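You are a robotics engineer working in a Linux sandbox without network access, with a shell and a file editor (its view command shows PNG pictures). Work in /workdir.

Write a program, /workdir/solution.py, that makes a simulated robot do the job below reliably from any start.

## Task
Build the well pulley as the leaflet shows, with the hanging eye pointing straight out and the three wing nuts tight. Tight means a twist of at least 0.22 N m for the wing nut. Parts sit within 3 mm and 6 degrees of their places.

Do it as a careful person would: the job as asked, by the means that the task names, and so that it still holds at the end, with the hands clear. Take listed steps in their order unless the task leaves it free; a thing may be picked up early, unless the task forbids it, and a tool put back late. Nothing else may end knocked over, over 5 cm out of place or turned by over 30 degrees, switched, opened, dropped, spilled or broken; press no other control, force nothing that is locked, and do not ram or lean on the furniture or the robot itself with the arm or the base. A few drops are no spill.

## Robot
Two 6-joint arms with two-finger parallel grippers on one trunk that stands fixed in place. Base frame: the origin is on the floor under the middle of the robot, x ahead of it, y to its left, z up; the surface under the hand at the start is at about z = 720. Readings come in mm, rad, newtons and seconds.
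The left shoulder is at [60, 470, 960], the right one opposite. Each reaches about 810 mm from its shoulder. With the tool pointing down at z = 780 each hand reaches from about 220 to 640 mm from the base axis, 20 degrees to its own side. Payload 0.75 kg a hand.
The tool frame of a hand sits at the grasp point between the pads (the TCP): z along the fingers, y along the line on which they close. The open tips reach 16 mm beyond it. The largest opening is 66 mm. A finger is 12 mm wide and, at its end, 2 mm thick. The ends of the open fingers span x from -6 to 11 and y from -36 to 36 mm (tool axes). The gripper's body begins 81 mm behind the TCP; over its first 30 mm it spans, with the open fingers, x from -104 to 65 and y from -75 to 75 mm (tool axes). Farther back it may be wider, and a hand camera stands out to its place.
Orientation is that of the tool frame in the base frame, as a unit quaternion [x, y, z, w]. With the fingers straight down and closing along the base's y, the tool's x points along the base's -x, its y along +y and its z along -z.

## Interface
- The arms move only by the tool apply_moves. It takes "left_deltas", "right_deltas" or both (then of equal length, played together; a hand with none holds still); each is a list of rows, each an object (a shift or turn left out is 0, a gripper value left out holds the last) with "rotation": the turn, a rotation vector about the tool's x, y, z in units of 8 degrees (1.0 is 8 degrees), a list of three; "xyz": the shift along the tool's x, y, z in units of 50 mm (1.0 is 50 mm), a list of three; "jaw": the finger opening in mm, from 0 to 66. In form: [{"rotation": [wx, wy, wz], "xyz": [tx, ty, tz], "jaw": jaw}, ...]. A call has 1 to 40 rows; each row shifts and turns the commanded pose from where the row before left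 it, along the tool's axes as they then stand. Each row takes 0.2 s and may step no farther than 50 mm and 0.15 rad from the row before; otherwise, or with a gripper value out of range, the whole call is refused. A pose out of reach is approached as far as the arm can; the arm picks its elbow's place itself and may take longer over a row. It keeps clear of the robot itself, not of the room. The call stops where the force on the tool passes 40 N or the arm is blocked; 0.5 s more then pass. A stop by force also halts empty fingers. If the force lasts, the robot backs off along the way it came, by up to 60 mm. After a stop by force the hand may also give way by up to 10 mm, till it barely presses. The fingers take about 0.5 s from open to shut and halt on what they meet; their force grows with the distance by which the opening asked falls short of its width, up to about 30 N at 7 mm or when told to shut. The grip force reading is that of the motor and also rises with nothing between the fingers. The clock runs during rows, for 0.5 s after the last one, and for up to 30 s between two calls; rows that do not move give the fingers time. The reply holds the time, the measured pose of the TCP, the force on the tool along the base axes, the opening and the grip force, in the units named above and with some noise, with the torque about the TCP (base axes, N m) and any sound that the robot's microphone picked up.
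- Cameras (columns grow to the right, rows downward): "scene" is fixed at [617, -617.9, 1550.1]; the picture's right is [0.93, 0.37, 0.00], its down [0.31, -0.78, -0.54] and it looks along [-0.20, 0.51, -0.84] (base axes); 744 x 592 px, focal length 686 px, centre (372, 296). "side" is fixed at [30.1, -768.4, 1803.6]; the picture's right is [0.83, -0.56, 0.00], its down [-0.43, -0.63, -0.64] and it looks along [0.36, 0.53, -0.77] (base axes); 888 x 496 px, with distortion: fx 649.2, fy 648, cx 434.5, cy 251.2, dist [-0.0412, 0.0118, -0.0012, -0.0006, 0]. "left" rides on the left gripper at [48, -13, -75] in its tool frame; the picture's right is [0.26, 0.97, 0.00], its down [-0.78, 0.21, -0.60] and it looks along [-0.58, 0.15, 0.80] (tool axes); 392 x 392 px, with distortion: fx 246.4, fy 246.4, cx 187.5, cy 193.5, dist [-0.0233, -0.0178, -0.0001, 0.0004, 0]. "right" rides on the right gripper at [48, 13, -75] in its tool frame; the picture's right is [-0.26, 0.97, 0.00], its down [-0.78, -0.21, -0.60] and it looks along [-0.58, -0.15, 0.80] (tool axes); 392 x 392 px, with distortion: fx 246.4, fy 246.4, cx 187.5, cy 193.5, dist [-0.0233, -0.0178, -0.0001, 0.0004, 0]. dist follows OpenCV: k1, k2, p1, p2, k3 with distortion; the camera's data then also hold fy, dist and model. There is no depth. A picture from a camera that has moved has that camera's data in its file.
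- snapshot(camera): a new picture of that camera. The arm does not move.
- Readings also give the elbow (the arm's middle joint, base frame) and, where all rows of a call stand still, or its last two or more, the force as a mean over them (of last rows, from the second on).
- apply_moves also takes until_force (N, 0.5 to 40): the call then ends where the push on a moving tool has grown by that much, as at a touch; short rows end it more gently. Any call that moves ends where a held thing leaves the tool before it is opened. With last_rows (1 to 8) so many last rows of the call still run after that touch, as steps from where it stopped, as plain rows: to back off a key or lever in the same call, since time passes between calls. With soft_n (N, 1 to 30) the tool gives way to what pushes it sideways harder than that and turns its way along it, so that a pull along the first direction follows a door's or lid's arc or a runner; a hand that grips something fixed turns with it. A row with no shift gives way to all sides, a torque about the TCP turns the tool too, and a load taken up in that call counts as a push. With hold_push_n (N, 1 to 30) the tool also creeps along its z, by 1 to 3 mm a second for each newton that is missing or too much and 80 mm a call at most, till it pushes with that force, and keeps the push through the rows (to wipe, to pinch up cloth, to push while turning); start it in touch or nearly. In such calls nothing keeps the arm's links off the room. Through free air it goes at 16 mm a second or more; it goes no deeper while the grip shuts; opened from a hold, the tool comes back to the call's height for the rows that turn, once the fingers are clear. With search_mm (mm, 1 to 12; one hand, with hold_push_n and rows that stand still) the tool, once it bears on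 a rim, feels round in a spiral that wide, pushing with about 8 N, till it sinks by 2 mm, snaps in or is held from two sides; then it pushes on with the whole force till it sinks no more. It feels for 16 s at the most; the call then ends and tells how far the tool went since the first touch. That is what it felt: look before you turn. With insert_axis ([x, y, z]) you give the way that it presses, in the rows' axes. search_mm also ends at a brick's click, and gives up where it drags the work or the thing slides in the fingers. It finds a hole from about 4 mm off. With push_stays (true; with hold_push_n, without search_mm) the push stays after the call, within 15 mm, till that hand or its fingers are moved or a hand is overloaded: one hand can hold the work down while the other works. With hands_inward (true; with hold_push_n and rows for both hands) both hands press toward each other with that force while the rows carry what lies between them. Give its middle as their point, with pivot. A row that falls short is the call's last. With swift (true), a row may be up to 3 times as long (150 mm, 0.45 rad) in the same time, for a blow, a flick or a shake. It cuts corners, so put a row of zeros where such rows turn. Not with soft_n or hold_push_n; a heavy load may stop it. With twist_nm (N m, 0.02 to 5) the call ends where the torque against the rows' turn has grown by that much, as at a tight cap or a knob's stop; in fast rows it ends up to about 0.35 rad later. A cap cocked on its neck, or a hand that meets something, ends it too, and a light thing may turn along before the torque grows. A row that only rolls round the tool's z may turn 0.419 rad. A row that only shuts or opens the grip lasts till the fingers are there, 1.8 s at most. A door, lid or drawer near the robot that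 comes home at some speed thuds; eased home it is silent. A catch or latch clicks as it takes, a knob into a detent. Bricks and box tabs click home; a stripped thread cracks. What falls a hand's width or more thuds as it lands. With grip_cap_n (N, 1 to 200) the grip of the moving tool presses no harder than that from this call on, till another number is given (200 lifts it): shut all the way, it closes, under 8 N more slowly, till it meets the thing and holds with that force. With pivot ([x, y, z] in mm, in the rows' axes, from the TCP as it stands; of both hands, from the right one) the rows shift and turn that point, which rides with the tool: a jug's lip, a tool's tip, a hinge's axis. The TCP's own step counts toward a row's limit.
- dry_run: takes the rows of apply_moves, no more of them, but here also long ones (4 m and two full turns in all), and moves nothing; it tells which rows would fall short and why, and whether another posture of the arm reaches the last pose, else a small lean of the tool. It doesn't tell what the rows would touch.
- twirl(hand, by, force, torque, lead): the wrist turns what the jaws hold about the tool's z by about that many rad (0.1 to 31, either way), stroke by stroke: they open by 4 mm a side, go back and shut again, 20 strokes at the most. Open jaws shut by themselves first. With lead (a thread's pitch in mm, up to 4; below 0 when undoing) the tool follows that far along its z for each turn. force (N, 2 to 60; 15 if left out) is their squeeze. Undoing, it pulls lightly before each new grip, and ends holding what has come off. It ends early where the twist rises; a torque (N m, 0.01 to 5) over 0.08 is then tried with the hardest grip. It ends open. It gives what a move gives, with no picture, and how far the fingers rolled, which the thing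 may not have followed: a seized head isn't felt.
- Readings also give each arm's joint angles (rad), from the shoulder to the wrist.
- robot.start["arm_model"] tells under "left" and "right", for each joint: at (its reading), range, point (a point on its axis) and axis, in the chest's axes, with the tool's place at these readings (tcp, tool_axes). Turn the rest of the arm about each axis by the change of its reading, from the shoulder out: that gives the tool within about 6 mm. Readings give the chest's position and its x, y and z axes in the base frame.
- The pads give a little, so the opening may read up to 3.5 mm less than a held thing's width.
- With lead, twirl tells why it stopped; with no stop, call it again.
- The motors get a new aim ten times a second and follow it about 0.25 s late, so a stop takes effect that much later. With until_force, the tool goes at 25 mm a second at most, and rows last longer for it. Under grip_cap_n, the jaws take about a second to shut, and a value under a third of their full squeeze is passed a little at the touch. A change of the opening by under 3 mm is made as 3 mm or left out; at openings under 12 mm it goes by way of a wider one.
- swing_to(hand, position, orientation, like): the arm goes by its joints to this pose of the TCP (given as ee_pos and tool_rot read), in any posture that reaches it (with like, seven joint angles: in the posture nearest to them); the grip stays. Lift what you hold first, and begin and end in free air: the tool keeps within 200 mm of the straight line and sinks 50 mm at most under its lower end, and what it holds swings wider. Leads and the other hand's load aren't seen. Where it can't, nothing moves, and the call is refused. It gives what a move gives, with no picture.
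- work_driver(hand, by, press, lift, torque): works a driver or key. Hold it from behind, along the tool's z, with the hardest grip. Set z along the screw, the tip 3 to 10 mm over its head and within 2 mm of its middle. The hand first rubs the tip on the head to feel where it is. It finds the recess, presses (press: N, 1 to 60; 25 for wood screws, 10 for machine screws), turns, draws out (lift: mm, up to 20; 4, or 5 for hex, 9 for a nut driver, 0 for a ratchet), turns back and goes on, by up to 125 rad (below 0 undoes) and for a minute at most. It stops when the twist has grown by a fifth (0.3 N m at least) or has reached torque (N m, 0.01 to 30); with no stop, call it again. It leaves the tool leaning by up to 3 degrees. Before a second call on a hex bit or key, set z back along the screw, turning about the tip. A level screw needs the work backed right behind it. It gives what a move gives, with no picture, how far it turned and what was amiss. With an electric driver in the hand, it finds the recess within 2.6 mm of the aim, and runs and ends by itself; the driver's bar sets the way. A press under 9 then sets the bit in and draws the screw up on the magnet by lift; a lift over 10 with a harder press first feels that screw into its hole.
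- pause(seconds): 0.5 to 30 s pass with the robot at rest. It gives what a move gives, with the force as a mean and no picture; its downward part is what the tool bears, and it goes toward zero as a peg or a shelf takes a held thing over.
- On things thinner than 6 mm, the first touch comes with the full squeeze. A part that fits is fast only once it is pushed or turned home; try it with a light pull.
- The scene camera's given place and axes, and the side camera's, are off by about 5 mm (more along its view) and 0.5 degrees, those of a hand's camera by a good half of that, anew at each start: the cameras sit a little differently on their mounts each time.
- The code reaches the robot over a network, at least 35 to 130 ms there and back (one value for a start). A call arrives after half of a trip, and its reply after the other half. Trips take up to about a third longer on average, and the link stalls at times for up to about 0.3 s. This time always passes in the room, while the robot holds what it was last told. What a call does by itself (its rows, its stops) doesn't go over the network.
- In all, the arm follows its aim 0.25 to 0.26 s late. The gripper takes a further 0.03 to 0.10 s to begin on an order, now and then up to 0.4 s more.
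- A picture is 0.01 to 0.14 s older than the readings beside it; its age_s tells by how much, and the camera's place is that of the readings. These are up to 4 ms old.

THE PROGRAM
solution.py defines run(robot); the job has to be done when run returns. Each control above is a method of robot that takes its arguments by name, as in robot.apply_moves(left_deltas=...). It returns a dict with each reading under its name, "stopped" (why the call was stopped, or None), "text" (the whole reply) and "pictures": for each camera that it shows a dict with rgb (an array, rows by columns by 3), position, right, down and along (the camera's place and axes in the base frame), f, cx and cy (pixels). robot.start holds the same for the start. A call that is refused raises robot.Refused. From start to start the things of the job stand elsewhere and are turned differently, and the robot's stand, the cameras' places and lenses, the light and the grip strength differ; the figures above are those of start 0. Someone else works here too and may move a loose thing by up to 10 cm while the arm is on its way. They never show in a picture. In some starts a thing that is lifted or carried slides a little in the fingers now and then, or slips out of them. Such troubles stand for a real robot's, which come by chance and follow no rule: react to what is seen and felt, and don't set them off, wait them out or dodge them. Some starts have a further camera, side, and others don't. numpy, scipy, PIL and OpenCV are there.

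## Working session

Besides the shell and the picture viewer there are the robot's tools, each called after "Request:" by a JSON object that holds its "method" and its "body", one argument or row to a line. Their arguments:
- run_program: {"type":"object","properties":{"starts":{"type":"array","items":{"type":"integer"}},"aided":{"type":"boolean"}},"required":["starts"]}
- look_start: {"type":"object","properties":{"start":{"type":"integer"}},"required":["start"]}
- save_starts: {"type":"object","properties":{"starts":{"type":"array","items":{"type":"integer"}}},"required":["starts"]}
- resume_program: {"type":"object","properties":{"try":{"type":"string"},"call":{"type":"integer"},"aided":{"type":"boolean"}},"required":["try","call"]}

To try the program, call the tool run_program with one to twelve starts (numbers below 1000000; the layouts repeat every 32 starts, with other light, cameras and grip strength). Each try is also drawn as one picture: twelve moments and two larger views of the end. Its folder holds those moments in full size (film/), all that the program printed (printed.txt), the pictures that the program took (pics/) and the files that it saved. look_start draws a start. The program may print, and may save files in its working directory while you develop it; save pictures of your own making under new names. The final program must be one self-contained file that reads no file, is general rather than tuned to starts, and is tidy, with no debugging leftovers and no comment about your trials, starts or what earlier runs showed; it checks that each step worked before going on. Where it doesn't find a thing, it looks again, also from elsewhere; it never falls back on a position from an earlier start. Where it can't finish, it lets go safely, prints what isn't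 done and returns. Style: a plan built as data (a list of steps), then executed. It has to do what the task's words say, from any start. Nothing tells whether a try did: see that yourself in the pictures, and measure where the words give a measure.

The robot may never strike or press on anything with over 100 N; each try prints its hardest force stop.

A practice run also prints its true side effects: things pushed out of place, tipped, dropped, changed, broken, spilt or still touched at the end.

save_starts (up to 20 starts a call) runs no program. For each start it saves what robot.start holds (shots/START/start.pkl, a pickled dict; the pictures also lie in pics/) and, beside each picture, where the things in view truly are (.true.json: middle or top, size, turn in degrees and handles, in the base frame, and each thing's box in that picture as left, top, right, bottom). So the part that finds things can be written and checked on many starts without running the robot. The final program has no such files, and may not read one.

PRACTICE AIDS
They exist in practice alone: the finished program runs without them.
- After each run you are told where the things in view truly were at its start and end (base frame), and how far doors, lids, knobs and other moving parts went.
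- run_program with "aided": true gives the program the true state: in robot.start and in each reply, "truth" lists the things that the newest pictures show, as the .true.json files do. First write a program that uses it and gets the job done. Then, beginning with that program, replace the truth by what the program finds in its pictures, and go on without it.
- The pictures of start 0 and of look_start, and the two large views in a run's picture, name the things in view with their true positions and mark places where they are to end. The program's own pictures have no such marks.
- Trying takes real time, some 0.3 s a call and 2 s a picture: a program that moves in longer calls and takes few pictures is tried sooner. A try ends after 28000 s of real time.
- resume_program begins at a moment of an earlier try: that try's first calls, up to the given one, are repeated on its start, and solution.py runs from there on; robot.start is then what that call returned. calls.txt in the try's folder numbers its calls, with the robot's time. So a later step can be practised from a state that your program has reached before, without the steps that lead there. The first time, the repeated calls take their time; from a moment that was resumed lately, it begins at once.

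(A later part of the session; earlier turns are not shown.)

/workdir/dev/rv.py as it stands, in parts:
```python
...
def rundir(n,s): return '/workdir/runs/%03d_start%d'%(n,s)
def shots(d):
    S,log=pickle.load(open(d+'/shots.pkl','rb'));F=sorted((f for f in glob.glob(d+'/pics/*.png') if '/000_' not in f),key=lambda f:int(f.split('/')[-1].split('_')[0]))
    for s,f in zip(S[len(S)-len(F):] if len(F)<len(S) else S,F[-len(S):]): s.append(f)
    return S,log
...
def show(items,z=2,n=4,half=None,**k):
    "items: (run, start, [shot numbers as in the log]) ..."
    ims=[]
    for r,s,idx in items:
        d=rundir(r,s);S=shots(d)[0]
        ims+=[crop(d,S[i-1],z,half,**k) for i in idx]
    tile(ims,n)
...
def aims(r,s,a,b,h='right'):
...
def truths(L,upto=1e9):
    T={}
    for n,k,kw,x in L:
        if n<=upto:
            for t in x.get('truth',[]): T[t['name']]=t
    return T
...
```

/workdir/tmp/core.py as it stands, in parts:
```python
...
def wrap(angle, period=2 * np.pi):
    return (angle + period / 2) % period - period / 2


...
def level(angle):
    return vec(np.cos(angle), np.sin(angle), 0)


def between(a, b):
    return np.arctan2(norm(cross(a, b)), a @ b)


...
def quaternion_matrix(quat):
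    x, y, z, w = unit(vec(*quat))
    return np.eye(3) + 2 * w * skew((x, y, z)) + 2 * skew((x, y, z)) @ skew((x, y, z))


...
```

```bash
cd /workdir; for s in 124 106 121 96; do echo == $s; grep CYCLE runs/025_start$s/log.txt | sed 's/array//g;s/\.0//g' | cut -c1-230; done
```

```text
== 124
[276|58] CYCLE short 1.4 F7 ([766, 771], ([ 1., -1.])) F ([764, 768], ([ 1., -1.])) dz -2.3 F5 L ([764, 768], ([0., 1.])) dz -7.9 F1
[289|59] CYCLE short 0.5 F0 ([765, 771], ([ 1., -1.])) L ([764, 768], ([1., 1.])) dz 0.9 F-0 F ([764, 768], ([1., 0.])) dz 0.6 F1
[305|60] CYCLE short 1.5 F11 ([766, 771], ([ 1., -1.])) F ([764, 768], ([1., 0.])) dz -2.2 F6 L ([764, 768], ([1., 0.])) dz -5.5 F1
[320|61] CYCLE short 1 F6 ([766, 771], ([ 1., -1.])) L ([764, 768], ([-1.,  1.])) dz -0.9 F1 F ([764, 768], ([0., 0.])) dz -1.1 F3
[336|62] CYCLE short 2.4 F8 ([766, 771], ([1., 1.])) F ([766, 771], ([ 1., -1.])) dz -0.1 F8 L ([764, 768], ([1., 1.])) dz -6.8 F1
[352|63] CYCLE short 0.5 F1 ([764, 773], ([-1., -1.])) L ([764, 768], ([-1.,  1.])) dz 1.5 F0 F ([764, 768], ([0., 0.])) dz 1.4 F2
[370|64] CYCLE short 3.1 F8 ([766, 771], ([ 1., -1.])) F ([764, 769], ([0., 1.])) dz -1.9 F6 L ([764, 768], ([1., 0.])) dz -5.4 F2
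[390|65] CYCLE short 1.5 F7 ([766, 770], ([-1., -1.])) L ([764, 768], ([-1.,  1.])) dz -3.4 F2 F ([764, 768], ([0., 0.])) dz -3.6 F2
[411|66] CYCLE short 0.6 F7 ([764, 773], ([ 1., -1.])) F ([764, 771], ([ 1., -1.])) dz -1.1 F6 L ([764, 768], ([1., 0.])) dz -3.7 F3
[426|67] CYCLE short 0.2 F4 ([764, 771], ([1., 1.])) L ([764, 768], ([ 1., -1.])) dz 0.2 F0 F ([764, 769], ([ 1., -1.])) dz -0.7 F4
[445|68] CYCLE short 1 F6 ([766, 770], ([-1., -1.])) F ([766, 771], ([ 0., -1.])) dz -0.7 F8 L ([764, 768], ([-1.,  1.])) dz -3.2 F1
[461|69] CYCLE short 1 F8 ([766, 771], ([1., 0.])) L ([764, 768], ([0., 1.])) dz -2.2 F1 F ([764, 768], ([0., 0.])) dz -3.2 F2
[479|70] CYCLE short 0.4 F2 ([764, 770], ([0., 0.])) F ([764, 769], ([1., 0.])) dz -0.3 F3 L ([764, 768], ([1., 0.])) dz -0.8 F2
[495|71] CYCLE short 1.7 F6 ([766, 771], ([-1., -1.])) L ([764, 768], ([0., 1.])) dz -2.1 F1 F ([764, 768], ([0., 0.])) dz -2.2 F4
== 106
[251|58] CYCLE short 0.5 F0 ([764, 770], ([0., 0.])) F ([764, 769], ([ 0., -1.])) dz -0.7 F4 L ([764, 768], ([0., 0.])) dz -2.2 F2
[266|59] CYCLE short 2.3 F11 ([766, 770], ([1., 0.])) L ([764, 768], ([0., 0.])) dz -6 F2 F ([764, 769], ([0., 0.])) dz -6.1 F4
[282|60] CYCLE short 1.2 F8 ([766, 771], ([ 1., -1.])) F ([764, 769], ([1., 0.])) dz -2 F0 L ([764, 768], ([1., 0.])) dz -5.5 F-0
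[299|61] CYCLE short 1.8 F7 ([766, 770], ([-1.,  0.])) L ([764, 768], ([0., 0.])) dz -3.3 F2 F ([764, 768], ([ 0., -1.])) dz -3.3 F7
[310|62] CYCLE short 0.1 F4 ([764, 769], ([1., 1.]))
[319|63] CYCLE short 0 F4 ([764, 768], ([0., 1.]))
[333|64] CYCLE short 2.1 F11 ([766, 770], ([ 0., -1.])) F ([764, 768], ([ 0., -1.])) dz -2.1 F4 L ([764, 768], ([-1., -1.])) dz -5.7 F2
[346|65] CYCLE short 0.6 F6 ([764, 769], ([0., 0.]))
[354|66] CYCLE short 0.2 F4 ([764, 768], ([-1.,  0.]))
[370|67] CYCLE short 2.8 F8 ([766, 771], ([1., 0.])) L ([764, 768], ([0., 0.])) dz -5.1 F1 F ([762, 773], ([1., 0.])) dz -6.8 F2
[387|68] CYCLE short 1.7 F8 ([763, 774], ([-1., -1.])) F ([758, 789], ([4., 0.])) dz -4.6 F3 L ([764, 768], ([0., 0.])) dz -10.7 F1
[404|69] CYCLE short 1.1 F8 ([766, 771], ([ 1., -1.])) L ([766, 771], ([ 0., -1.])) dz -4.5 F1 F ([764, 769], ([1., 0.])) dz -8.3 F0
== 121
[352|71] CYCLE short 1.2 F8 ([766, 770], ([ 0., -1.])) F ([764, 768], ([ 1., -1.])) dz -2.1 F3 L ([764, 768], ([1., 0.])) dz -2.1 F1
[371|72] CYCLE short 0.4 F8 ([766, 771], ([1., 1.])) L ([764, 768], ([1., 1.])) dz -4.6 F2 F ([764, 769], ([0., 0.])) dz -5.3 F2
[391|73] CYCLE short 1.4 F8 ([766, 771], ([ 0., -1.])) F ([764, 768], ([ 0., -1.])) dz -2.1 F7 L ([764, 768], ([0., 0.])) dz -6.5 F1
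[403|74] CYCLE short 0.1 F1 ([764, 769], ([0., 0.]))
[414|75] CYCLE short -0.3 F4 ([764, 768], ([0., 1.]))
[431|76] CYCLE short 1.6 F6 ([766, 770], ([ 0., -1.])) L ([764, 768], ([0., 0.])) dz -5.7 F0 F ([764, 768], ([0., 0.])) dz -5.9 F8
[445|77] CYCLE short 1.3 F9 ([766, 770], ([ 1., -1.])) F ([764, 769], ([1., 0.])) dz -1.9 F1 L ([764, 768], ([1., 1.])) dz -3.7 F1
[461|78] CYCLE short 3.8 F6 ([766, 771], ([-1.,  1.])) L ([764, 768], ([0., 1.])) dz -6.6 F1 F ([764, 768], ([0., 0.])) dz -6.8 F4
[475|79] CYCLE short 2 F9 ([766, 771], ([-1., -1.])) F ([766, 771], ([-1., -1.])) dz -0 F2 L ([764, 769], ([0., 0.])) dz -3.4 F0
[490|80] CYCLE short 4.2 F9 ([766, 771], ([ 1., -1.])) L ([764, 768], ([1., 0.])) dz -8.8 F2 F ([764, 769], ([ 1., -1.])) dz -9.4 F3
[504|81] CYCLE short 0.3 F0 ([765, 771], ([0., 0.])) F ([764, 769], ([ 0., -1.])) dz -1.5 F-0 L ([764, 768], ([0., 0.])) dz -1.8 F1
[523|82] CYCLE short 0.2 F4 ([766, 771], ([ 0., -1.])) L ([764, 768], ([-1.,  0.])) dz -2.3 F2 F ([764, 769], ([ 1., -1.])) dz -2.2 F2
[542|83] CYCLE short 0.8 F6 ([766, 770], ([1., 1.])) F ([764, 768], ([1., 1.])) dz -2.3 F4 L ([764, 768], ([1., 1.])) dz -6.1 F2
[556|84] CYCLE short -0.1 F-0 ([766, 773], ([ 0., -2.])) L ([764, 768], ([-1.,  0.])) dz 1.3 F0 F ([764, 768], ([0., 0.])) dz 1.1 F2
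== 96
[283|56] CYCLE short 2 F6 ([766, 770], ([ 1., -1.])) F ([764, 768], ([ 0., -1.])) dz -2.3 F3 L ([764, 768], ([1., 0.])) dz -4.7 F0
[302|57] CYCLE short 1.3 F7 ([764, 771], ([1., 0.])) L ([764, 768], ([1., 1.])) dz -6.4 F1 F ([764, 768], ([0., 0.])) dz -6.8 F3
[311|58] CYCLE short 0.5 F1 ([764, 769], ([-1.,  1.]))
[330|59] CYCLE short 0.6 F8 ([764, 771], ([ 1., -1.])) L ([764, 768], ([0., 1.])) dz -3.9 F1 F ([764, 768], ([1., 0.])) dz -4.4 F2
[352|60] CYCLE short 2.5 F8 ([766, 771], ([ 1., -1.])) F ([766, 771], ([ 1., -1.])) dz -0.8 F6 L ([764, 768], ([0., 1.])) dz -5.1 F3
[370|61] CYCLE short 4.8 F6 ([766, 771], ([-1., -1.])) L ([764, 768], ([0., 0.])) dz -3.9 F-0 F ([764, 768], ([0., 1.])) dz -4.2 F2
[387|62] CYCLE short 0.6 F1 ([764, 770], ([0., 0.])) F ([764, 768], ([1., 0.])) dz -0.9 F3 L ([764, 768], ([0., 1.])) dz -4.7 F2
[411|63] CYCLE short 2.6 F7 ([766, 771], ([ 1., -1.])) L ([764, 768], ([1., 0.])) dz -1 F1 F ([764, 769], ([0., 0.])) dz -2 F2
[423|64] CYCLE short 0.4 F2 ([764, 769], ([0., 0.]))
[438|65] CYCLE short 2.6 F7 ([766, 770], ([ 1., -1.])) L ([764, 768], ([1., 0.])) dz -3.6 F2 F ([764, 769], ([1., 0.])) dz -4.4 F3
[462|66] CYCLE short 1.8 F6 ([766, 771], ([ 0., -1.])) F ([764, 769], ([ 0., -1.])) dz -1.9 F4 L ([764, 768], ([-1.,  1.])) dz -2.5 F3
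[481|67] CYCLE short 0.8 F8 ([764, 768], ([1., 0.]))
[495|68] CYCLE short 0.9 F8 ([764, 769], ([ 1., -1.]))
[512|69] CYCLE short 1.1 F6 ([764, 769], ([ 1., -1.]))
```

```bash
cd /workdir; awk '/Done: point the eye/{f=1} f' runs/024_start96/log.txt | grep -v "lowered left -\?0\.[0-6]" | sed 's/the torque grew.*//' | cut -c1-175 | awk '!/ nut \[/ || /base y/ && NR%3==0 || /inspect|took|let go/' | head -90
```

```text
[721|121] Done: point the eye straight out. t1015 cpu64
[725|123]  inspect nut [ 553 -399  728] y-123 t92 s0.79 TRUE[ 552 -397  728] y-124 t90
[725|123]  plan 24 0.0s None
[725|123]  rearrange True
[725|123]  plan 7392 0.2s None
[725|123]  plan 2112 0.1s right cost 6.64 w9 tilt 5 rise 0.0
[743|127]  took w8.8 nut [ 552 -400  773] y-123 t91 s0.86 TRUE[ 551 -398  773] y-124 t91
[751|128]   lowered left 2.1 F16
[752|128]  let go nut [ 569 -363  738] y-135 t88 s1.00 TRUE[ 568 -361  737] y-135 t88 F-1 handtilt 13
[758|130]  inspect nut [ 566 -361  736] y-139 t112 s0.85 TRUE[ 565 -359  735] y-139 t117
[758|130]  plan 24 0.1s None
[758|130]  rearrange True
[758|130]  plan 7392 0.5s right cost 3.98 w39 tilt 34 rise 1.7
[779|132]   lowered left 1.7 F8
[784|134]  took w38.8 nut [ 561 -365  778] y41 t114 s0.82 TRUE[ 560 -363  778] y-139 t117
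[786|135]   hold moved 1.0 mm 5 deg s0.90 w38.8
[796|135]   lowered left 2.6 F9
[797|135]  let go nut [ 570 -342  742] y0 t30 s0.90 TRUE[ 569 -339  742] y-180 t29 F-1 handtilt 54
[803|137]  inspect nut [ 572 -350  739] y3 t0 s0.79 TRUE[ 571 -348  739] y-177 t0
[803|137]  plan 24 0.1s right cost 0.04 w39 tilt 6 rise 0.0
[817|141]  took w38.8 nut [ 570 -353  782] y3 t0 s0.95 TRUE[ 570 -351  782] y-177 t1
[829|143]   lowered left 2.2 F14 [-0.6 -0.7 51.2] y-0 t0.2 s0.83
[830|144]  let go nut [ 505 -108  785] y-90 t0 s0.82 TRUE[ 506 -106  786] y89 t0 F14 handtilt 6
[833|145]  measure True [-0.2 -0.3 50.9] y0 t0.1 s0.80 TRUE[ 506 -105  786] y90 t0
[859|151]   nut [-0.6 -0.5 49.7] y-118 t0.2 s0.76 TRUE[ 506 -105  784] y-30 t0 q5 1.93 T0.03 w22.8  base y-91
[876|154]   nut [-0.6 -0.4 47.8] y58 t0.2 s0.82 TRUE[ 506 -105  782] y147 t0 q5 1.94 T0.03 w23.8  base y-91
[889|157]   nut [-0.6 -0.3 45.8] y-118 t0.2 s0.82 TRUE[ 506 -105  780] y-29 t0 q5 1.94 T0.04 w23.5  base y-91
[904|160]   nut [-0.7 -0.3 43.8] y63 t0.2 s0.85 TRUE[ 505 -106  778] y152 t0 q5 1.95 T0.03 w23.5  base y-91
[906|160]   roll 23 q5 0.05 T-0.00 w23.5 stopped in row 19 (right hand): 
[955|165]   nut [-0.7 -0.2 43.7] y-36 t0.1 s0.78 TRUE[ 507 -104  778] y52 t0  base y-92
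[955|165]   wrench tilt 0 -24/0.03/6/14 -24/0.07/5/14 -24/0.05/6/14 -24/0.08/10/14 -24/0.11/14/14 -24/0.14/15/14 -24/0.13/16/14 -24/0.12/16/14 -21/0.23/19/14 -18/0.27/16/14 -1
[956|166]  measure True [-0.5 -0.1 43.6] y-36 t0.1 s0.68 TRUE[ 507 -104  778] y52 t0
[956|166] Done: tighten a wing nut over the eye. t1365 cpu78
[960|168]  inspect nut [ 426 -318  735] y144 t118 s0.82 TRUE[ 426 -315  735] y144 t117
[960|168]  plan 24 0.0s None
[960|168]  rearrange True
[960|168]  plan 7560 0.6s right cost 5.02 w39 tilt 34 rise 3.1
[960|168]  plan 2160 0.1s None
[979|172]   hold moved 2.1 mm 3 deg s0.75 w38.8
[979|172]  took w38.8 nut [ 426 -322  780] y-36 t115 s0.75 TRUE[ 426 -318  781] y143 t117
[988|173]   lowered left 2.9 F7
[989|173]  let go nut [ 553 -322  742] y15 t30 s0.81 TRUE[ 552 -321  742] y-167 t34 F-5 handtilt 49
[995|175]  inspect nut [ 554 -332  739] y14 t0 s0.81 TRUE[ 554 -329  739] y-166 t0
[995|175]  plan 24 0.1s right cost 0.38 w39 tilt 18 rise 0.0
[1011|179]  took w38.8 nut [ 557 -332  784] y-167 t0 s0.90 TRUE[ 557 -330  784] y-167 t0
[1028|181]   lowered left 2.2 F12 [-1.2  1.  51.2] y45 t0.1 s0.85
[1029|182]  let go nut [510 -31 786] y-47 t0 s0.80 TRUE[511 -29 786] y-47 t0 F12 handtilt 18
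[1032|183]  measure True [-0.   0.1 51.1] y45 t0.1 s0.84 TRUE[511 -29 786] y-47 t0
[1060|189]   nut [ 0.1  0.1 49.4] y-111 t0.1 s0.72 TRUE[517 -30 784] y160 t0 q5 1.94 T0.05 w21.8  base y-89
[1076|192]   nut [ 0.1  0.  47.5] y60 t0.1 s0.84 TRUE[517 -30 782] y-28 t0 q5 1.94 T0.06 w23.5  base y-88
[1091|195]   nut [ 0.1  0.  45.6] y-118 t0.1 s0.82 TRUE[517 -30 780] y154 t0 q5 1.93 T0.05 w23.5  base y-88
[1103|197]   refit studded strap s0.18
[1103|197]   nut [ 0.1  0.  44.3] y-124 t0.1 s0.21 TRUE[535 -32 779] y-104 t0 q5 1.93 T0.04 w23.1  base y-88
[1103|197] TROUBLE  the pulley is not where it was seen t1590 cpu87
[1103|197]  recover
[1112|201]  measure False [ 0.4  0.3 44.4] y152 t0.0 s0.78 TRUE[535 -32 779] y-104 t0
[1139|206]   roll 23 q5 -0.67 T0.00 w22.8 stopped in row 13 (right hand): 
[1182|210]   wrench tilt 17 -73/-0.07/1/15 -73/-0.09/-0/15 -73/-0.12/0/15 -73/-0.13/2/15 -73/-0.15/5/15 -73/-0.15/4/15 -73/-0.14/3/15 -73/-0.14/8/15 -70/-0.08/10/15 -66/0.08/8
[1182|210] TROUBLE  the right hand did not get there: row 1 (row 1: joint 2 at its end (1 is at the shoulder); short by 0.0 mm and 0.052 rad) t1714 cpu91
[1182|210]  recover
[1193|214]  measure False [ 0.3 -0.3 43.4] y177 t0.1 s0.65 TRUE[544 -37 778] y-94 t0
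[1216|217]   roll 23 q5 0.04 T0.02 w15.6 stopped in row 11 (right hand): 
[1219|218]   wrench tilt 18 
[1219|218] TROUBLE  the right hand cannot reach [545. -39. 826.] t1774 cpu94
[1219|218]  recover
[1227|222]  measure False [ 0.4 -0.1 43.4] y167 t0.1 s0.71 TRUE[545 -37 778] y-107 t0
[1251|225]   roll 23 q5 0.31 T-0.02 w23.1 stopped in row 12 (right hand): 
[1254|226]   wrench tilt 18 
[1254|226] TROUBLE  the right hand cannot reach [546. -42. 826.] t1830 cpu96
[1254|226]  recover
[1262|230]  measure False [ 0.4 -0.  43.3] y163 t0.0 s0.68 TRUE[544 -37 778] y-112 t0
[1287|233]   roll 23 q5 0.38 T0.03 w21.8 stopped in row 11 (right hand): 
[1290|234]   wrench tilt 16 
[1290|234] TROUBLE  the right hand cannot reach [546. -41. 826.] t1884 cpu98
[1290|234]  recover
[1299|238]  measure False [ 0.5 -0.1 43. ] y160 t0.1 s0.78 TRUE[544 -37 778] y-116 t0
[1312|241]   roll 23 q5 0.47 T0.00 w20.7 stopped in row 12 (right hand): 
[1357|246]   wrench tilt 20 10/0.15/0/15 10/0.22/1/15 10/0.09/0/15 10/0.06/-1/15 10/0.09/0/15 10/0.11/0/15 10/0.09/0/15 10/0.14/8/15 13/0.30/10/15 15/0.36/6/15 18/0.24/3/15 22
[1358|247]  measure True [ 0.1  0.  43. ] y155 t0.1 s0.80 TRUE[552 -33 778] y-143 t0
[1358|247] Done: tighten a wing nut over the wheel. t1974 cpu102
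[1362|249]  inspect nut [ 544 -233  736] y99 t117 s0.89 TRUE[ 544 -230  735] y98 t117
[1362|249]  plan 24 0.0s None
[1362|249]  rearrange True
[1362|249]  plan 6384 0.2s None
[1362|249]  plan 1824 0.3s right cost 6.72 w39 tilt 9 rise 1.3
[1384|253]   hold moved 1.8 mm 0 deg s0.95 w38.8
[1384|253]  took w38.8 nut [ 543 -234  781] y98 t116 s0.95 TRUE[ 543 -231  780] y99 t117
[1394|254]   lowered left 1.9 F8
[1395|254]  let go nut [ 472 -322  737] y-180 t88 s0.92 TRUE[ 472 -319  737] y-180 t90 F-4 handtilt 38
[1401|256]  inspect nut [ 472 -318  736] y-179 t117 s0.80 TRUE[ 472 -315  735] y-179 t117
```

```bash
cd /workdir/dev; python - <<'E'
from rv import *
aims(24,96,1040,1052)
aims(24,96,1092,1103)
S,L=shots(rundir(24,96))
last=None
for n,k,kw,x in L:
    if 1030<n<1190:
        t=[t for t in x.get('truth',[]) if t['name']=='studded strap']
        if t and (t[0]['centre'],t[0]['yaw'])!=last: last=(t[0]['centre'],t[0]['yaw']);print(n,last,end='; ')
show([(24,96,[186,187,196,197])],2,4,200)
E
```

```text
1040 2 q [ 41.3  73.6  23.8   7.7  73.  -93.8] aim-q [-0.  -0.9 -0.1  0.3 -0.2  0.3] F [7.1, 6.3, -2.4] w 52.7 
1041 2 q [ 41.3  73.4  24.4   7.7  72.5 -93.7] aim-q [ 0.2 -0.6 -0.6  0.4  0.2  0.2] F [-1.1, -1.9, -3.1] w 52.7 
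1042 2 q [ 41.3  74.   24.5   7.7  72.2 -93.7] aim-q [ 0.2  1.1 -0.6  0.3  0.3  0.2] F [-2.2, -2.7, 2.5] w 52.7 
1043 2 q [ 41.3  74.8  24.1   7.9  71.8 -93.7] aim-q [ 0.2  0.4 -0.2  0.2  0.3  0.2] F [5.6, 3.5, 1.4] w 52.7 
1044 2 q [ 41.3  74.7  25.2   7.6  71.1 -93.7] aim-q [ 0.2 -1.3 -0.5  0.2  0.4  0.2] F [14.0, 12.4, -1.1] w 52.7 
1045 2 q [ 41.5  74.6  25.5   7.5  71.  -93.5] aim-q [ 0.  -1.1 -0.8  0.5  0.5 -0. ] F [6.2, 4.7, -2.3] w 52.7 
1046 2 q [ 41.3  74.6  24.5   7.7  71.9 -93.6] aim-q [-0.1 -1.2 -0.4  0.4  0.  -0.3] F [-3.7, -3.4, -2.9] w 52.7 
1048 10 q [ 41.2  74.4  24.    7.7  72.3 110.8] aim-q [ 0.1 -0.9  0.1  0.4 -0.5  0.9] F [-9.5, -9.8, -2.5] w 23.1 
1049 11 q [  41.2   74.4   24.3    7.6   71.9 -112.1] aim-q [ 0.  -1.  -0.2  0.5 -0.  -0.8] F [11.8, 9.9, -1.4] w 54.1 
1051 2 q [  41.4   74.4   25.2    7.6   71.1 -112. ] aim-q [ 0.1 -1.  -0.4  0.2  0.2  0.3] F [12.0, 10.2, -2.0] w 54.1 
1052 2 q [  41.4   74.4   25.2    7.6   71.1 -112.1] aim-q [-0.1 -1.1 -0.3  0.2  0.2  0.4] F [-2.2, 0.5, -2.7] w 54.1 
1092 2 q [  40.9   73.6   26.1    7.8   69.8 -112.4] aim-q [-0.2  1.6 -1.7  0.3  0.6  0.2] F [-6.2, -5.7, 1.5] w 54.4 
1093 2 q [  40.8   73.8   26.2    7.9   69.6 -112.5] aim-q [-0.2  1.8 -2.3  0.3  0.9  0.2] F [-9.9, -8.3, 2.2] w 54.4 
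1094 2 q [  40.9   74.6   24.7    7.7   70.3 -112.3] aim-q [ 0.1  1.3 -1.3  0.1  0.5  0.1] F [-12.4, -10.6, 1.0] w 54.4 
1095 11 q [ 40.7  75.1  23.9   7.3  71.1 111. ] aim-q [ 0.3  0.8 -0.6  0.5 -0.3  0.8] F [-13.8, -14.0, 2.6] w 23.1 
1096 11 q [  41.6   75.4   24.5    8.1   70.3 -112.1] aim-q [-0.7  0.6 -1.2 -0.3  0.4 -0.9] F [-9.4, -4.7, -0.4] w 54.1 
1098 2 q [  40.9   75.5   23.7    8.3   69.9 -113. ] aim-q [-0.7 -1.8  0.1 -0.3 -0.5 -0.4] F [8.9, 11.8, -2.3] w 54.4 
1099 2 q [  40.8   75.3   24.     8.1   69.6 -113. ] aim-q [-1.  -2.1  0.5 -0.5 -0.5 -0.5] F [9.6, 13.7, -2.1] w 54.1 
1100 2 q [  40.4   75.1   24.     8.    69.7 -113.3] aim-q [-0.9 -2.3  0.9 -0.6 -0.9 -0.4] F [-2.5, 3.5, -2.4] w 54.1 
1101 11 q [ 39.3  73.8  25.3   7.3  68.6 110.7] aim-q [ 0.2 -0.9 -0.5  0.1  0.2  1. ] F [7.6, 4.5, -1.5] w 23.1 
1102 11 q [  39.4   73.8   24.6    7.3   69.2 -112.4] aim-q [ 0.1 -0.9  0.3  0.1 -0.3 -0.5] F [10.3, 7.5, -0.8] w 54.1 
1031 ([511.0, -29.0, 753.0], -92.0); 1059 ([517.0, -30.0, 753.0], -88.0); 1096 ([525.0, -32.0, 753.0], -82.0); 1098 ([531.0, -32.0, 755.0], -78.0); 1099 ([532.0, -32.0, 755.0], -78.0); 1100 ([533.0, -32.0, 756.0], -78.0); 1101 ([535.0, -32.0, 753.0], -77.0); 1156 ([536.0, -32.0, 753.0], -76.0); 1161 ([537.0, -31.0, 753.0], -76.0); 1163 ([538.0, -31.0, 753.0], -76.0); 1164 ([538.0, -30.0, 753.0], -76.0); 1170 ([539.0, -30.0, 753.0], -77.0); 1172 ([540.0, -31.0, 753.0], -79.0); 1173 ([540.0, -31.0, 753.0], -80.0); 1175 ([540.0, -31.0, 754.0], -80.0); 1176 ([541.0, -31.0, 753.0], -81.0); 1177 ([541.0, -32.0, 753.0], -81.0); 1178 ([542.0, -33.0, 754.0], -85.0); 1179 ([543.0, -34.0, 754.0], -88.0); 1180 ([543.0, -36.0, 755.0], -91.0); 1182 ([544.0, -36.0, 754.0], -91.0); 1183 ([544.0, -37.0, 753.0], -92.0); 
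```

View /workdir/tmp/a.png

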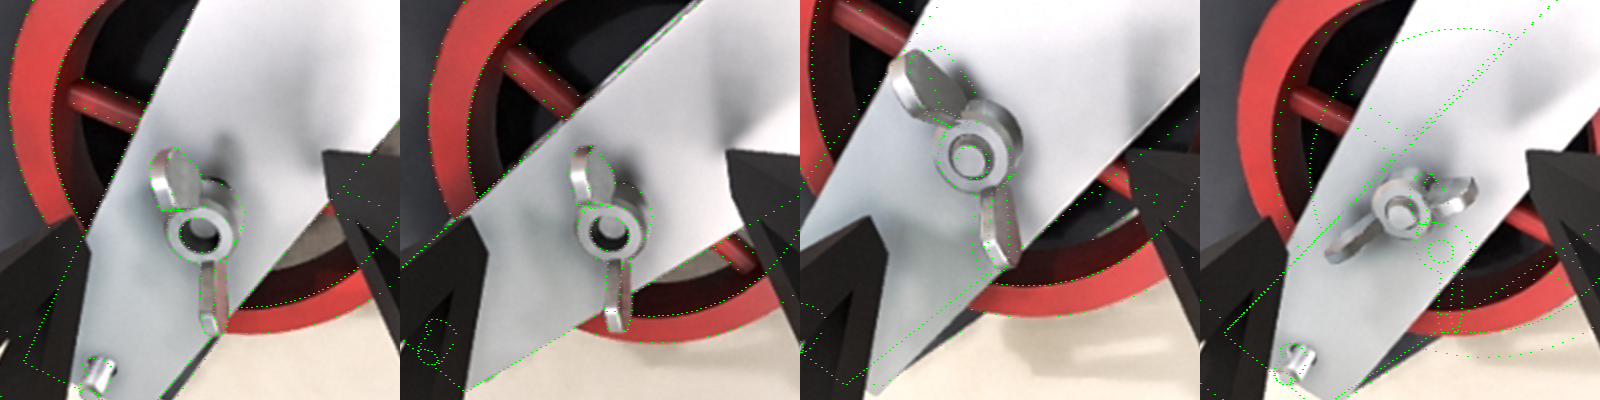

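```bash
cd /workdir/dev; cat > q23.py <<'E'
from rv import *
for r,s in ((24,96),(24,97),(24,105),(24,124),(24,106),(23,38),(23,52),(23,35)):
    S,L=shots(rundir(r,s));seq=[];lastn=0
    print('==',s)
    for n,k,kw,x in L:
        if k!='apply_moves': continue
        m=[key for key in kw if 'deltas' in key][0];h=m.split('_')[0]
        if kw[m][0].get('jaw') in (23.,54.) and 'xyz' not in kw[m][0] and len(kw[m])>4:
            R=quaternion_matrix(x[h+'_tool_rot']);p=vec(*x[h+'_ee_pos'])+R[:,2]*12
            if n-lastn>25:
                if seq: print(tilt,' '.join(seq))
                seq=[];z0=p[2];tilt='%s n%d t%.0f'%(h[0],n,between(R[:,2],-Z)/DEG)
            seq.append(('(%d)'%(n-lastn-2) if kw[m][0]['jaw']==23 and seq else '')+'%.0f'%(p[2]-z0));lastn=n
    print(tilt,' '.join(seq))
E
python q23.py
```

```text
== 96
r n846 t8 0 2 (3)3 1 (2)-5 -7 (3)-1 -4 (3)5 8 (2)-6 -5 (1)-1 1 (2)-2 -5 (1)2 7 (1)-6 -8 (3)-1 -0 (2)-5 -6 (1)4
r n1048 t12 0 -2 (3)-6 1 (1)-9 -10 (2)-3 -3 (2)-3 4 (3)-7 -9 (2)-2 1 (3)-4 -6 (1)1 1 (3)-6 -13 (3)2 6
r n1131 t15 0 2 (0)1 5 (2)3
r n1216 t16 0
r n1251 t17 0
r n1287 t16 0 (23)5
l n1500 t27 0 1 (3)-1 (4)-0 -1 (1)-3 -6 (3)0 3 (3)0 -7
== 97
r n995 t2 0 -0 (1)1 2 (3)-1 -1 (1)2 4 (3)0 -0 (1)2 3 (2)-1 -2 (1)2 3 (3)1 1 (1)2 3 (1)3 4 (2)2 1 (1)4
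r n1245 t2 0 1 (1)1 1 (0)2 3 (2)1 1 (1)0 1 (0)2 2 (3)-1 -1 (1)-0 2 (0)2 3 (3)4 5 (3)-1 -0 (0)2
l n1509 t8 0 -3 (2)-3 -4 (2)2 6 (1)-0 -0 (0)-2 -1 (2)5 7 (1)-2 -3 (1)9 6 (3)0 5 (2)-1 -3 (3)-5 -3 (3)5 8 (3)2
== 105
r n749 t2 0 4 (1)3 1 (0)7 7 (3)-0 3 (3)-2 -2 (2)7 5 (3)2 1 (3)-6 -6 (2)7 8 (3)-5 -2 (3)4 4 (3)-3 -4 (2)14 12 (2)-3
l n927 t2 0 -0 (1)2 1 (0)4 5 (1)-3 -4 (3)4 7 (2)-1 -4 (2)4 8 (1)-3 -0 (0)-5 -9 (1)9 16 (2)3 (3)2 3 (2)0 3 (3)5 6 (2)-2
l n1240 t2 0 2 (1)-4 -5 (3)1 2 (1)-3 -3 (3)3 4 (2)-2 -2 (0)-2 -3 (2)-0 0 (3)-1 -2 (1)-0 1 (3)1 3 (2)-2 -2 (1)1
l n1383 t1 0
== 124
r n520 t3 0 1 (3)-3 -4 (2)-1 -0 (0)1 1 (1)-1 -1 (2)-3 -3 (2)-1 -0 (1)-4 -4 (3)1 2 (1)-1 -0 (0)0 1 (1)-1 -1 (1)-0
r n731 t3 0 3 (1)0 2 (3)-4 -2 (2)0 2 (1)-2 -3 (3)1 0 (1)1 3 (1)-4 -4 (3)5 8 (3)-2 -3 (2)0 1 (2)0 -0 (1)5
l n967 t2 0 2 (2)-3 -4 (2)0 1 (0)4 6 (1)-1 -3 (1)-1 1 (0)1 2 (3)-3 -3 (2)1 2 (1)-0 1 (2)0 0 (1)-5 -5 (2)4
l n1108 t2 0
== 106
r n473 t2 0 -1 (1)1 1 (0)1 0 (3)2 2 (0)3 4 (2)2 1 (0)1 0 (3)4 4 (1)4 3 (0)3 3 (0)2 2 (0)0 1 (2)3
r n685 t2 0 -0 (0)-1 -2 (2)1 2 (1)2 2 (1)0 -1 (1)-1 -2 (3)1 1 (1)1 0 (1)1 1 (0)-0 -1 (1)-1 -1 (2)4 4 (2)0
== 38
r n523 t3 0 -0 (2)4 5 (2)0 -0 (2)2 2 (1)3 3 (0)4 5 (1)3 3 (1)4 4 (1)3 3 (2)2 2 (1)1 1 (1)6 7 (2)2
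r n673 t2 0 -0 (3)6 7 (2)-1 -1 (1)5 5 (1)-0 -1 (3)6 7 (2)2 0 (3)6 7 (3)2 2 (1)1 1 (2)5 6 (2)3 2 (1)2
== 52
r n616 t2 0 -0 (1)3 3 (2)1 0 (1)-0 -0 (0)-0 -1 (1)2 2 (0)4 5 (3)0 1 (1)2 2 (0)3 4 (3)0 -0 (1)3 4 (1)1
r n806 t2 0 -0 (2)3 5 (1)-1 -2 (2)3 3 (0)4 5 (3)6 8 (2)-0 -1 (2)1 1 (1)3 6 (1)1 0 (1)7 9 (3)-4 -4 (2)3
== 35
r n471 t2 0 0 (0)1 2 (2)-3 -3 (2)0 -0 (1)0 -0 (0)-0 -1 (0)-2 -2 (0)-2 -2 (3)3 4 (2)-3 -4 (3)1 2 (3)3 4 (2)-0
r n628 t3 0 -0 (2)8 10 (2)3 2 (2)7 8 (3)-1 -1 (3)4 4 (0)3 3 (0)4 2 (3)6 6 (2)5 4 (3)4 2 (3)9 11 (3)-0
l n876 t0 0 3 (2)-4 -6 (2)-3 -1 (3)0 2 (2)-3 -1 (2)-5 -3 (0)-6 -8 (2)3 4 (3)-4 -3 (0)-1 -0 (1)-5 -5 (3)-1 0 (2)-4
l n1023 t1 0
```

```bash
cd /workdir/dev; cat > q24.py <<'E'
from rv import *
import sys
R=eval(sys.argv[1])
for r,s in R:
    S,L=shots(rundir(r,s));seq=[];T={}
    print('==',s)
    for n,k,kw,x in L:
        if k!='apply_moves': continue
        m=[key for key in kw if 'deltas' in key][0];h=m.split('_')[0]
        tr=x.get('truth',[]);b=[t for t in tr if t['name']=='studded strap'];top=[t for t in tr if t['name']=='drilled strap' and t['centre'][2]<770 and abs(t['centre'][1])<150]
        if 12<x[h+'_grip_width']<22 and x[h+'_finger_force']>8 and top and b:
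            p=vec(*x[h+'_ee_pos']);nut=min((t for t in tr if t['name']=='wing nut'),key=lambda t:norm(vec(*t['centre'])-p),default=None)
            if not nut: continue
            Rm=quaternion_matrix(x[h+'_tool_rot'])
            if not seq: b0=b[0]['yaw'];n0=nut['yaw']-b0;head='%s n%d along %.0f t%.0f'%(h[0],n,(vec(*nut['centre'])-b[0]['centre'])@level(b0*DEG),between(Rm[:,2],-Z)/DEG)
            seq.append('%.0f/%.0f/%.0f/%.0f'%(-100*vec(*x[h+'_wrist_torque'])@Rm[:,2],x[h+'_ft_force'][2],-wrap(nut['yaw']-b[0]['yaw']-n0,360),b0-b[0]['yaw']))
        elif seq: print(head,' '.join(seq));seq=[]
E
python q24.py "((24,96),(24,97),(24,105),(24,124),(24,106),(23,38),(23,52),(23,35))"
```

```text
== 96
r n928 along 74 t8 3/6/-0/0 7/5/-0/0 5/6/-0/0 8/10/-0/0 11/14/-0/0 14/15/-0/0 13/16/-0/0 12/16/1/-1 23/19/4/-1 27/16/7/-1 25/20/11/-1 28/18/13/-1 27/17/15/-1 25/17/17/-1 31/18/19/-1 34/16/20/-1 23/17/22/-1 31/18/24/-1 32/17/26/-1 35/16/27/-1 35/17/28/0 38/17/30/0 39/18/32/0 41/18/34/0 3/2/34/0
r n1156 along 0 t18 -7/1/-0/0 -9/-0/-0/0 -12/0/-0/0 -13/2/-0/0 -15/5/-0/0 -15/4/-0/0 -14/3/-0/0 -14/8/-0/0 -8/10/-0/0 8/8/-0/0 9/9/2/0 7/7/5/0 12/8/7/0 15/3/11/0 15/1/13/1 18/-0/15/1 15/0/16/3 23/0/16/4 22/0/17/4 24/0/19/4 35/5/20/5 29/-0/22/5 31/1/22/9 21/0/22/12 22/0/23/15 19/1/23/15
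r n1336 along 1 t19 15/0/-0/0 22/1/-0/0 9/0/-0/0 6/-1/-1/1 9/0/-1/2 11/0/-1/2 9/0/-1/3 14/8/-1/4 30/10/-1/4 36/6/-1/4 24/3/-0/4 37/8/-0/4 16/0/-0/8 41/6/-0/8 46/2/1/8 30/-1/2/11 33/5/3/13 28/0/4/14 12/-1/4/14
== 97
r n1069 along 74 t2 3/6/-0/0 1/11/-0/0 4/16/-0/0 7/18/-0/0 15/18/-0/0 30/16/2/0 28/13/4/0 30/13/6/0 39/18/8/0 36/16/10/0 37/15/12/0 45/16/13/0 36/14/15/1 40/14/16/2 43/11/17/3 44/12/16/6 38/13/17/7 44/12/17/9 43/13/18/11 44/14/18/12 42/14/19/14 43/13/19/16 47/16/19/18 18/2/19/18
r n1310 along 0 t2 4/10/-0/0 7/11/-0/0 9/13/-0/0 11/16/-0/0 9/18/1/0 22/18/3/0 12/19/6/0 17/18/9/0 24/16/12/0 22/16/14/0 15/18/15/0 25/16/18/0 24/18/21/0 29/17/24/0 31/18/27/0 27/17/29/0 23/17/33/0 35/17/36/0 36/16/38/0 39/13/40/0 34/14/42/0 39/13/45/0 38/13/46/0 31/18/48/0 6/0/48/0
l n1588 along -74 t8 -7/1/-0/0 -13/0/-0/0 -14/-0/-0/0 -15/1/-0/0 -13/2/-0/0 -15/4/-0/1 -16/5/-0/1 -13/9/-0/1 -7/8/-0/1 7/1/-1/2 17/3/-1/2 25/3/-0/2 26/0/-0/2 18/2/-0/2 22/0/-0/3 32/2/1/3 36/2/3/3 38/7/4/4 49/4/6/4 14/-0/6/4
== 105
r n838 along 74 t2 -4/2/-0/0 -6/5/-0/0 -5/7/-0/0 -9/11/-0/0 -6/13/-0/0 -12/15/-0/0 -9/16/1/-1 -8/20/1/-1 10/18/-0/-1 14/18/2/-1 14/17/5/-1 25/21/7/-1 21/16/10/-1 25/15/13/-1 27/15/16/-1 28/14/18/-1 29/18/20/-1 27/17/20/-1 28/15/21/-1 28/17/23/-1 31/18/26/-1 39/16/28/-1 36/15/30/-1 37/16/32/-1 45/18/33/0 43/18/35/0 7/-5/35/0
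l n1011 along 0 t2 -5/4/-0/0 -4/7/-0/0 -7/11/-0/0 -6/13/-1/0 -7/15/-1/0 -7/15/-1/0 -6/15/-2/0 9/16/-2/0 16/16/-1/0 21/15/2/0 20/16/5/0 21/20/8/0 24/18/10/0 24/16/14/0 25/15/17/0 26/17/20/0 31/18/24/0 31/17/26/0 25/16/28/0 25/17/32/0 31/17/34/1 33/17/36/1 30/16/38/1 36/19/42/1 34/17/44/1 39/19/46/1 36/16/48/1 38/17/50/1 37/18/52/1 45/18/54/1 50/14/56/1 4/-6/57/1
l n1317 along -75 t2 6/4/-0/0 2/7/-0/0 0/11/-0/0 1/14/-0/0 -8/14/-0/0 -6/15/-0/0 -4/16/-0/0 12/21/1/0 11/17/4/0 10/17/7/0 13/17/11/0 11/19/14/0 18/16/17/0 14/21/21/0 17/16/23/1 17/20/26/1 16/20/30/1 22/17/33/1 21/18/36/1 25/18/39/1 22/20/42/1 18/22/46/1 12/18/50/1 10/16/53/1 14/15/57/1 15/18/60/1 17/17/63/1 19/21/67/1 16/21/69/2 13/14/73/2 12/19/76/2 15/19/80/2 14/18/83/2 12/14/86/2 14/17/90/2 22/17/93/2 17/20/97/2 26/17/99/2 23/20/103/2 8/-4/103/2
l n1408 along -73 t1 -0/-1/-0/0 1/0/-0/0 -1/0/-0/0 -3/0/-1/1 -5/3/-1/1 -4/8/-1/1 -1/10/-1/1 -2/11/-0/1 7/11/-1/2 24/7/-1/2 29/4/-1/2 40/7/-0/2 41/2/-0/3 48/1/-0/3 20/1/-0/3
== 124
r n592 along 73 t3 3/5/-0/0 6/8/-0/0 10/10/-0/0 11/14/1/-1 12/15/1/-1 16/18/1/-1 18/16/3/-1 24/16/3/-1 21/18/6/-1 27/16/8/-1 28/17/11/-1 43/16/13/-1 39/18/14/0 45/20/16/0 43/14/18/0 47/13/19/1 14/5/19/1
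r n809 along 0 t3 2/2/-0/0 4/3/-0/0 4/7/-0/0 4/10/-0/0 11/17/-0/0 12/18/-0/0 23/16/3/0 18/18/7/0 15/15/9/0 22/16/12/0 25/18/15/0 24/15/18/0 30/14/22/0 25/18/24/0 21/13/27/0 31/15/29/0 29/11/31/0 32/15/34/0 34/12/35/1 40/15/38/1 41/14/39/1 41/12/42/1 45/14/42/2 44/12/44/2 47/14/46/2 50/12/48/2 14/-1/48/2
l n1040 along -75 t2 5/0/-0/0 9/3/-0/0 3/9/-0/0 5/11/-0/0 5/15/-0/0 7/16/-0/0 10/18/-0/0 11/18/2/0 5/16/4/1 13/18/8/1 15/16/12/1 14/18/15/1 14/18/19/1 15/19/22/1 19/19/26/1 15/18/29/1 21/17/33/1 16/18/36/1 17/18/40/1 21/18/43/1 23/18/47/1 15/18/50/1 18/19/54/1 19/18/57/1 19/18/60/1 15/19/64/1 12/15/68/1 22/18/71/1 19/18/75/1 19/14/78/1 14/14/81/1 16/14/85/1 18/14/88/1 20/14/91/1 18/14/94/2 20/14/97/2 24/14/101/2 22/14/104/2 24/14/107/2 2/-5/107/2
l n1126 along -73 t2 6/3/-0/0 8/6/-0/0 8/8/-0/0 6/10/-0/0 7/13/-0/0 8/16/-1/1 12/17/-1/1 5/18/-1/1 29/16/-1/1 46/16/-1/2 56/17/-1/3 10/2/-1/3
== 106
r n541 along 74 t2 8/0/-0/0 4/6/-0/0 7/11/-0/0 10/15/-0/0 11/16/-0/0 13/22/1/0 25/23/3/0 25/25/7/0 33/20/9/0 27/25/11/0 37/21/14/0 38/19/15/0 38/17/16/0 44/20/18/0 41/20/20/0 47/19/22/0 3/2/22/0
r n755 along 0 t2 4/1/-0/0 3/4/-0/0 6/9/-0/0 8/13/-0/0 11/16/-0/0 7/17/-0/0 17/22/3/0 20/20/6/0 22/21/9/0 25/17/12/0 22/17/16/0 23/18/18/1 25/19/20/1 38/20/22/1 28/20/24/1 32/19/27/1 26/19/29/1 33/20/33/1 29/20/35/1 42/20/36/1 33/20/39/1 36/20/41/1 36/14/43/1 31/16/46/1 5/-0/46/1
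== 38
r n592 along 74 t2 -1/2/-0/0 -6/5/-0/0 -7/10/-0/0 -9/11/-0/0 -7/12/-0/0 -11/15/-0/0 7/16/-0/0 14/16/-0/0 19/15/1/0 21/19/3/0 29/19/6/0 39/19/7/0 32/17/9/0 38/13/11/0 34/19/13/0 42/16/15/0 37/19/17/0 38/16/18/1 45/13/20/1 36/14/22/1 41/19/23/2 51/15/24/2 12/-1/25/2
r n751 along 0 t3 8/-0/-0/0 7/4/-0/0 6/6/-0/0 5/9/-0/0 11/12/-0/0 16/16/-0/0 25/20/1/0 28/16/4/0 28/20/7/0 32/16/9/0 30/18/11/0 30/18/13/0 35/17/15/0 31/17/17/0 38/18/18/1 36/18/21/1 35/18/23/1 35/19/25/1 37/19/27/1 39/18/30/1 38/19/32/1 41/19/34/1 40/18/36/1 43/18/39/1 42/19/41/1 48/18/43/1 14/0/43/1
== 52
r n689 along 74 t2 14/0/-0/0 11/5/-0/0 14/7/-0/0 12/13/-0/0 13/18/1/-1 17/16/4/-1 18/15/7/-1 29/14/11/-1 30/15/13/-1 28/15/14/-1 27/15/14/-1 30/16/15/-1 35/17/16/0 38/17/18/0 37/18/19/0 43/19/21/0 44/18/23/0 8/5/23/0
r n882 along 0 t2 -1/8/-0/0 1/12/-0/0 5/14/-0/0 -4/17/-0/0 4/20/-0/0 14/18/1/0 23/18/3/0 22/19/6/0 20/19/9/0 26/19/12/0 22/15/15/0 29/14/18/0 28/14/20/0 32/14/22/0 26/14/23/0 34/12/25/0 35/14/28/0 41/11/30/0 41/15/32/0 46/16/34/0 9/5/34/0
== 35
r n544 along 74 t2 2/5/-0/0 -6/7/-0/0 -12/13/-0/0 -14/15/-0/0 -12/17/-1/0 -14/17/-1/0 -14/18/-0/-1 5/23/-0/-1 13/17/-0/-1 23/17/1/0 24/18/3/0 28/17/6/0 25/20/9/0 28/19/12/0 28/20/14/0 31/19/17/0 33/20/19/0 36/20/21/1 33/20/22/1 34/20/25/1 41/20/27/1 43/20/28/2 42/20/30/2 38/21/32/2 47/19/33/3 50/20/35/3 3/-2/35/4
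r n709 along 0 t3 -2/0/-0/0 -1/0/-0/0 6/2/-0/0 1/6/-0/0 4/7/-0/0 1/11/-0/0 6/9/-0/0 2/13/-0/0 17/10/-0/0 22/13/2/0 20/12/5/0 23/8/8/0 19/6/11/0 24/6/14/0 22/4/16/0 27/8/18/1 24/6/21/1 33/7/23/1 31/6/25/1 31/6/26/2 39/10/28/2 37/11/30/2 39/9/32/2 45/11/34/2 43/8/36/2 47/11/37/2 46/10/40/2 20/1/40/2
l n954 along -74 t0 -2/1/-0/0 -2/4/-0/0 0/7/-0/0 -4/10/-0/0 -7/13/-0/0 -6/16/-0/0 -6/16/-0/0 -4/16/-0/0 8/19/-1/1 12/15/2/1 12/15/5/1 14/16/8/1 13/15/11/1 19/15/14/1 21/15/18/1 22/18/21/1 15/19/24/1 13/20/28/1 17/19/31/1 15/19/35/1 18/19/38/1 12/19/42/1 17/20/45/1 12/19/49/1 17/19/52/1 19/18/55/1 19/19/59/1 13/20/62/1 19/18/65/2 17/18/68/2 21/18/71/2 10/14/74/2 21/19/77/2 16/13/80/2 29/15/83/2 22/14/86/2 24/14/89/2 29/14/93/2 29/15/95/2 30/14/99/2 3/-5/99/2
l n1048 along -74 t0 2/3/-0/0 7/8/-0/0 -0/11/-0/0 2/12/-0/0 2/14/-0/0 4/14/-0/0 5/16/-0/0 7/18/-0/1 14/15/1/1 20/17/4/1 21/17/8/1 28/13/11/1 23/17/13/1 23/18/15/2 25/16/17/2 25/14/20/2 31/18/23/2 26/17/25/2 33/18/28/2 29/19/30/2 32/19/33/2 33/13/35/3 23/13/37/3 40/18/40/3 43/17/41/4 36/13/43/4 45/13/45/4 46/14/47/4 -3/-2/48/4
```

```bash
cd /workdir; for s in 124 105; do echo == $s; grep -B6 -A12 "took only" runs/024_start$s/log.txt | sed 's/the torque grew.*//' | cut -c1-160; done; cd dev; python - <<'E'
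from rv import *
S,L=shots(rundir(24,124))
print([t for t in L[-1][3].get('truth',[]) if 'nut' in t['name']][:1] or [t for t in truths(L).values() if 'nut' in t['name']])
for n,k,kw,x in L:
    if 1030<=n<=1136 and k=='apply_moves' and n%3==0 and 'left_deltas' in kw: print(n,x['left_ee_pos'][2],x['left_grip_width'],x['left_ft_force'][2],end=' | ')
E
```

```text
== 124
[1013|211]   nut [ 0.9  0.2 44.8] y-33 t0.1 s0.66 TRUE[459  49 779] y-128 t0 q5 1.95 T0.03 w22.5  base y-95
[1017|212]   nut [ 0.8  0.1 44.3] y161 t0.1 s0.58 TRUE[459  49 779] y66 t0 q5 1.94 T0.01 w22.8  base y-95
[1020|212]   roll 23 q5 1.07 T-0.00 w22.8 stopped in row 28 (left hand): 
[1022|213]   nut [ 0.8  0.2 43.8] y28 t0.0 s0.42 TRUE[461  49 778] y-60 t0 q5 1.07 T-0.00 w22.8 s base y-96
[1082|217]   nut [ 0.9  0.2 43.9] y-61 t0.1 s0.46 TRUE[464  48 778] y-170 t0  base y-99
[1082|217]   wrench tilt 1 -35/0.05/0/14 -35/0.09/3/14 -35/0.03/9/14 -35/0.05/11/14 -35/0.05/15/14 -35/0.07/16/14 -35/0.10/18/14 -38/0.11/18/14 -41/0.05/16/14 -
[1082|217] TROUBLE  the nut took only 0.23 N m t1739 cpu91
[1082|217]  recover
[1090|221]  measure False [ 0.6 -0.  44. ] y-72 t0.1 s0.74 TRUE[464  48 778] y-170 t0
[1108|224]   roll 23 q5 -0.12 T-0.04 w23.0 stopped in row 11 (left hand): 
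[1110|225]   nut [ 0.9 -0.  43.8] y-81 t0.3 s0.35 TRUE[465  50 778] y-176 t0 q5 -0.12 T-0.04 w23.0  base y-104
[1140|229]   nut [ 1.  -0.1 43.8] y-81 t0.3 s0.48 TRUE[469  49 778] y-178 t0  base y-107
[1140|229]   wrench tilt 1 28/0.06/3/14 28/0.08/6/14 28/0.08/8/14 28/0.06/10/14 28/0.07/13/14 28/0.08/16/14 28/0.12/17/14 28/0.05/18/14 26/0.29/16/14 23/0.46/16
[1141|230]  measure True [ 0.3  0.  43.8] y-71 t0.1 s0.67 TRUE[469  49 778] y-178 t0
[1141|230] Done: tighten a wing nut over the sleeve. t1817 cpu93
[1151|233] Done: check the pulley. t1856 cpu95
== 105
[1291|246]   nut [ 0.6  0.6 44.6] y4 t0.5 s0.74 TRUE[471 125 779] y-94 t0 q5 1.94 T0.02 w23.5  base y-97
[1296|247]   nut [ 0.6  0.6 43.9] y179 t0.5 s0.74 TRUE[472 126 779] y82 t0 q5 1.94 T0.06 w23.1  base y-97
[1298|247]   roll 23 q5 1.39 T-0.00 w23.1 stopped in row 32 (left hand): 
[1300|248]   nut [ 0.6  0.6 43.5] y28 t0.5 s0.53 TRUE[472 126 778] y-66 t0 q5 1.39 T-0.00 w23.1 s base y-97
[1359|252]   nut [ 0.7  0.6 43.6] y-60 t0.6 s0.41 TRUE[477 123 778] y-171 t0  base y-100
[1359|252]   wrench tilt 1 -52/0.06/4/14 -52/0.02/7/14 -52/0.00/11/14 -52/0.01/14/14 -53/-0.08/14/14 -52/-0.06/15/14 -52/-0.04/16/14 -55/0.12/21/14 -58/0.11/17/
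[1359|252] TROUBLE  the nut took only 0.23 N m t1967 cpu94
[1359|252]  recover
[1367|256]  measure False [-0.2 -0.3 43.4] y-65 t0.2 s0.68 TRUE[477 123 778] y-171 t0
[1383|259]   roll 23 q5 0.11 T0.06 w22.8 stopped in row 11 (left hand): 
[1385|260]   nut [-0.1 -0.3 43.3] y-76 t0.6 s0.47 TRUE[476 124 778] y-172 t0 q5 0.11 T0.06 w22.8 st base y-101
[1425|264]   nut [-0.1 -0.3 43.3] y-76 t0.6 s0.61 TRUE[483 122 778] y-175 t0  base y-104
[1425|264]   wrench tilt 3 19/-0.00/-1/14 19/0.01/0/14 19/-0.01/0/14 19/-0.03/0/14 19/-0.05/3/14 19/-0.04/8/14 19/-0.01/10/14 19/-0.02/11/14 17/0.07/11/14 14/0.
[1426|265]  measure True [ 0.   0.1 43.3] y-77 t0.1 s0.57 TRUE[483 122 778] y-175 t0
[1426|265] Done: tighten a wing nut over the sleeve. t2053 cpu97
[1433|268] Done: check the pulley. t2074 cpu98
[{'name': 'wing nut', 'centre': [448.0, -21.0, 778.0], 'size': [40.0, 16.0, 20.0], 'yaw': 134.0, 'tilt': 0, 'foot_top_z': [768.0, 788.0]}]
1032 801.1 26.7 1.4 | 1035 790.9 26.7 2.1 | 1038 785.4 26.7 1.5 | 1041 785.2 14.0 2.6 | 1044 785.0 14.0 14.9 | 1047 782.7 14.0 18.3 | 1050 782.7 14.0 16.3 | 1053 782.6 14.0 18.7 | 1056 782.5 14.0 17.4 | 1059 782.5 14.0 17.8 | 1062 782.5 14.0 18.7 | 1065 782.7 14.0 18.8 | 1068 782.7 14.0 18.0 | 1071 782.7 14.0 14.2 | 1074 782.7 14.0 14.0 | 1077 782.6 14.0 14.4 | 1080 783.1 29.9 0.0 | 1083 849.7 66.0 -0.8 | 1089 832.2 66.0 1.5 | 1095 811.0 54.1 -1.9 | 1098 800.6 54.1 1.9 | 1101 793.8 54.1 1.4 | 1104 792.0 54.1 -3.1 | 1116 804.4 26.9 1.1 | 1119 793.3 26.9 1.8 | 1122 786.3 26.9 1.4 | 1128 786.5 14.0 7.5 | 1131 786.5 14.0 15.6 | 1134 784.0 14.0 16.5 | 
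```

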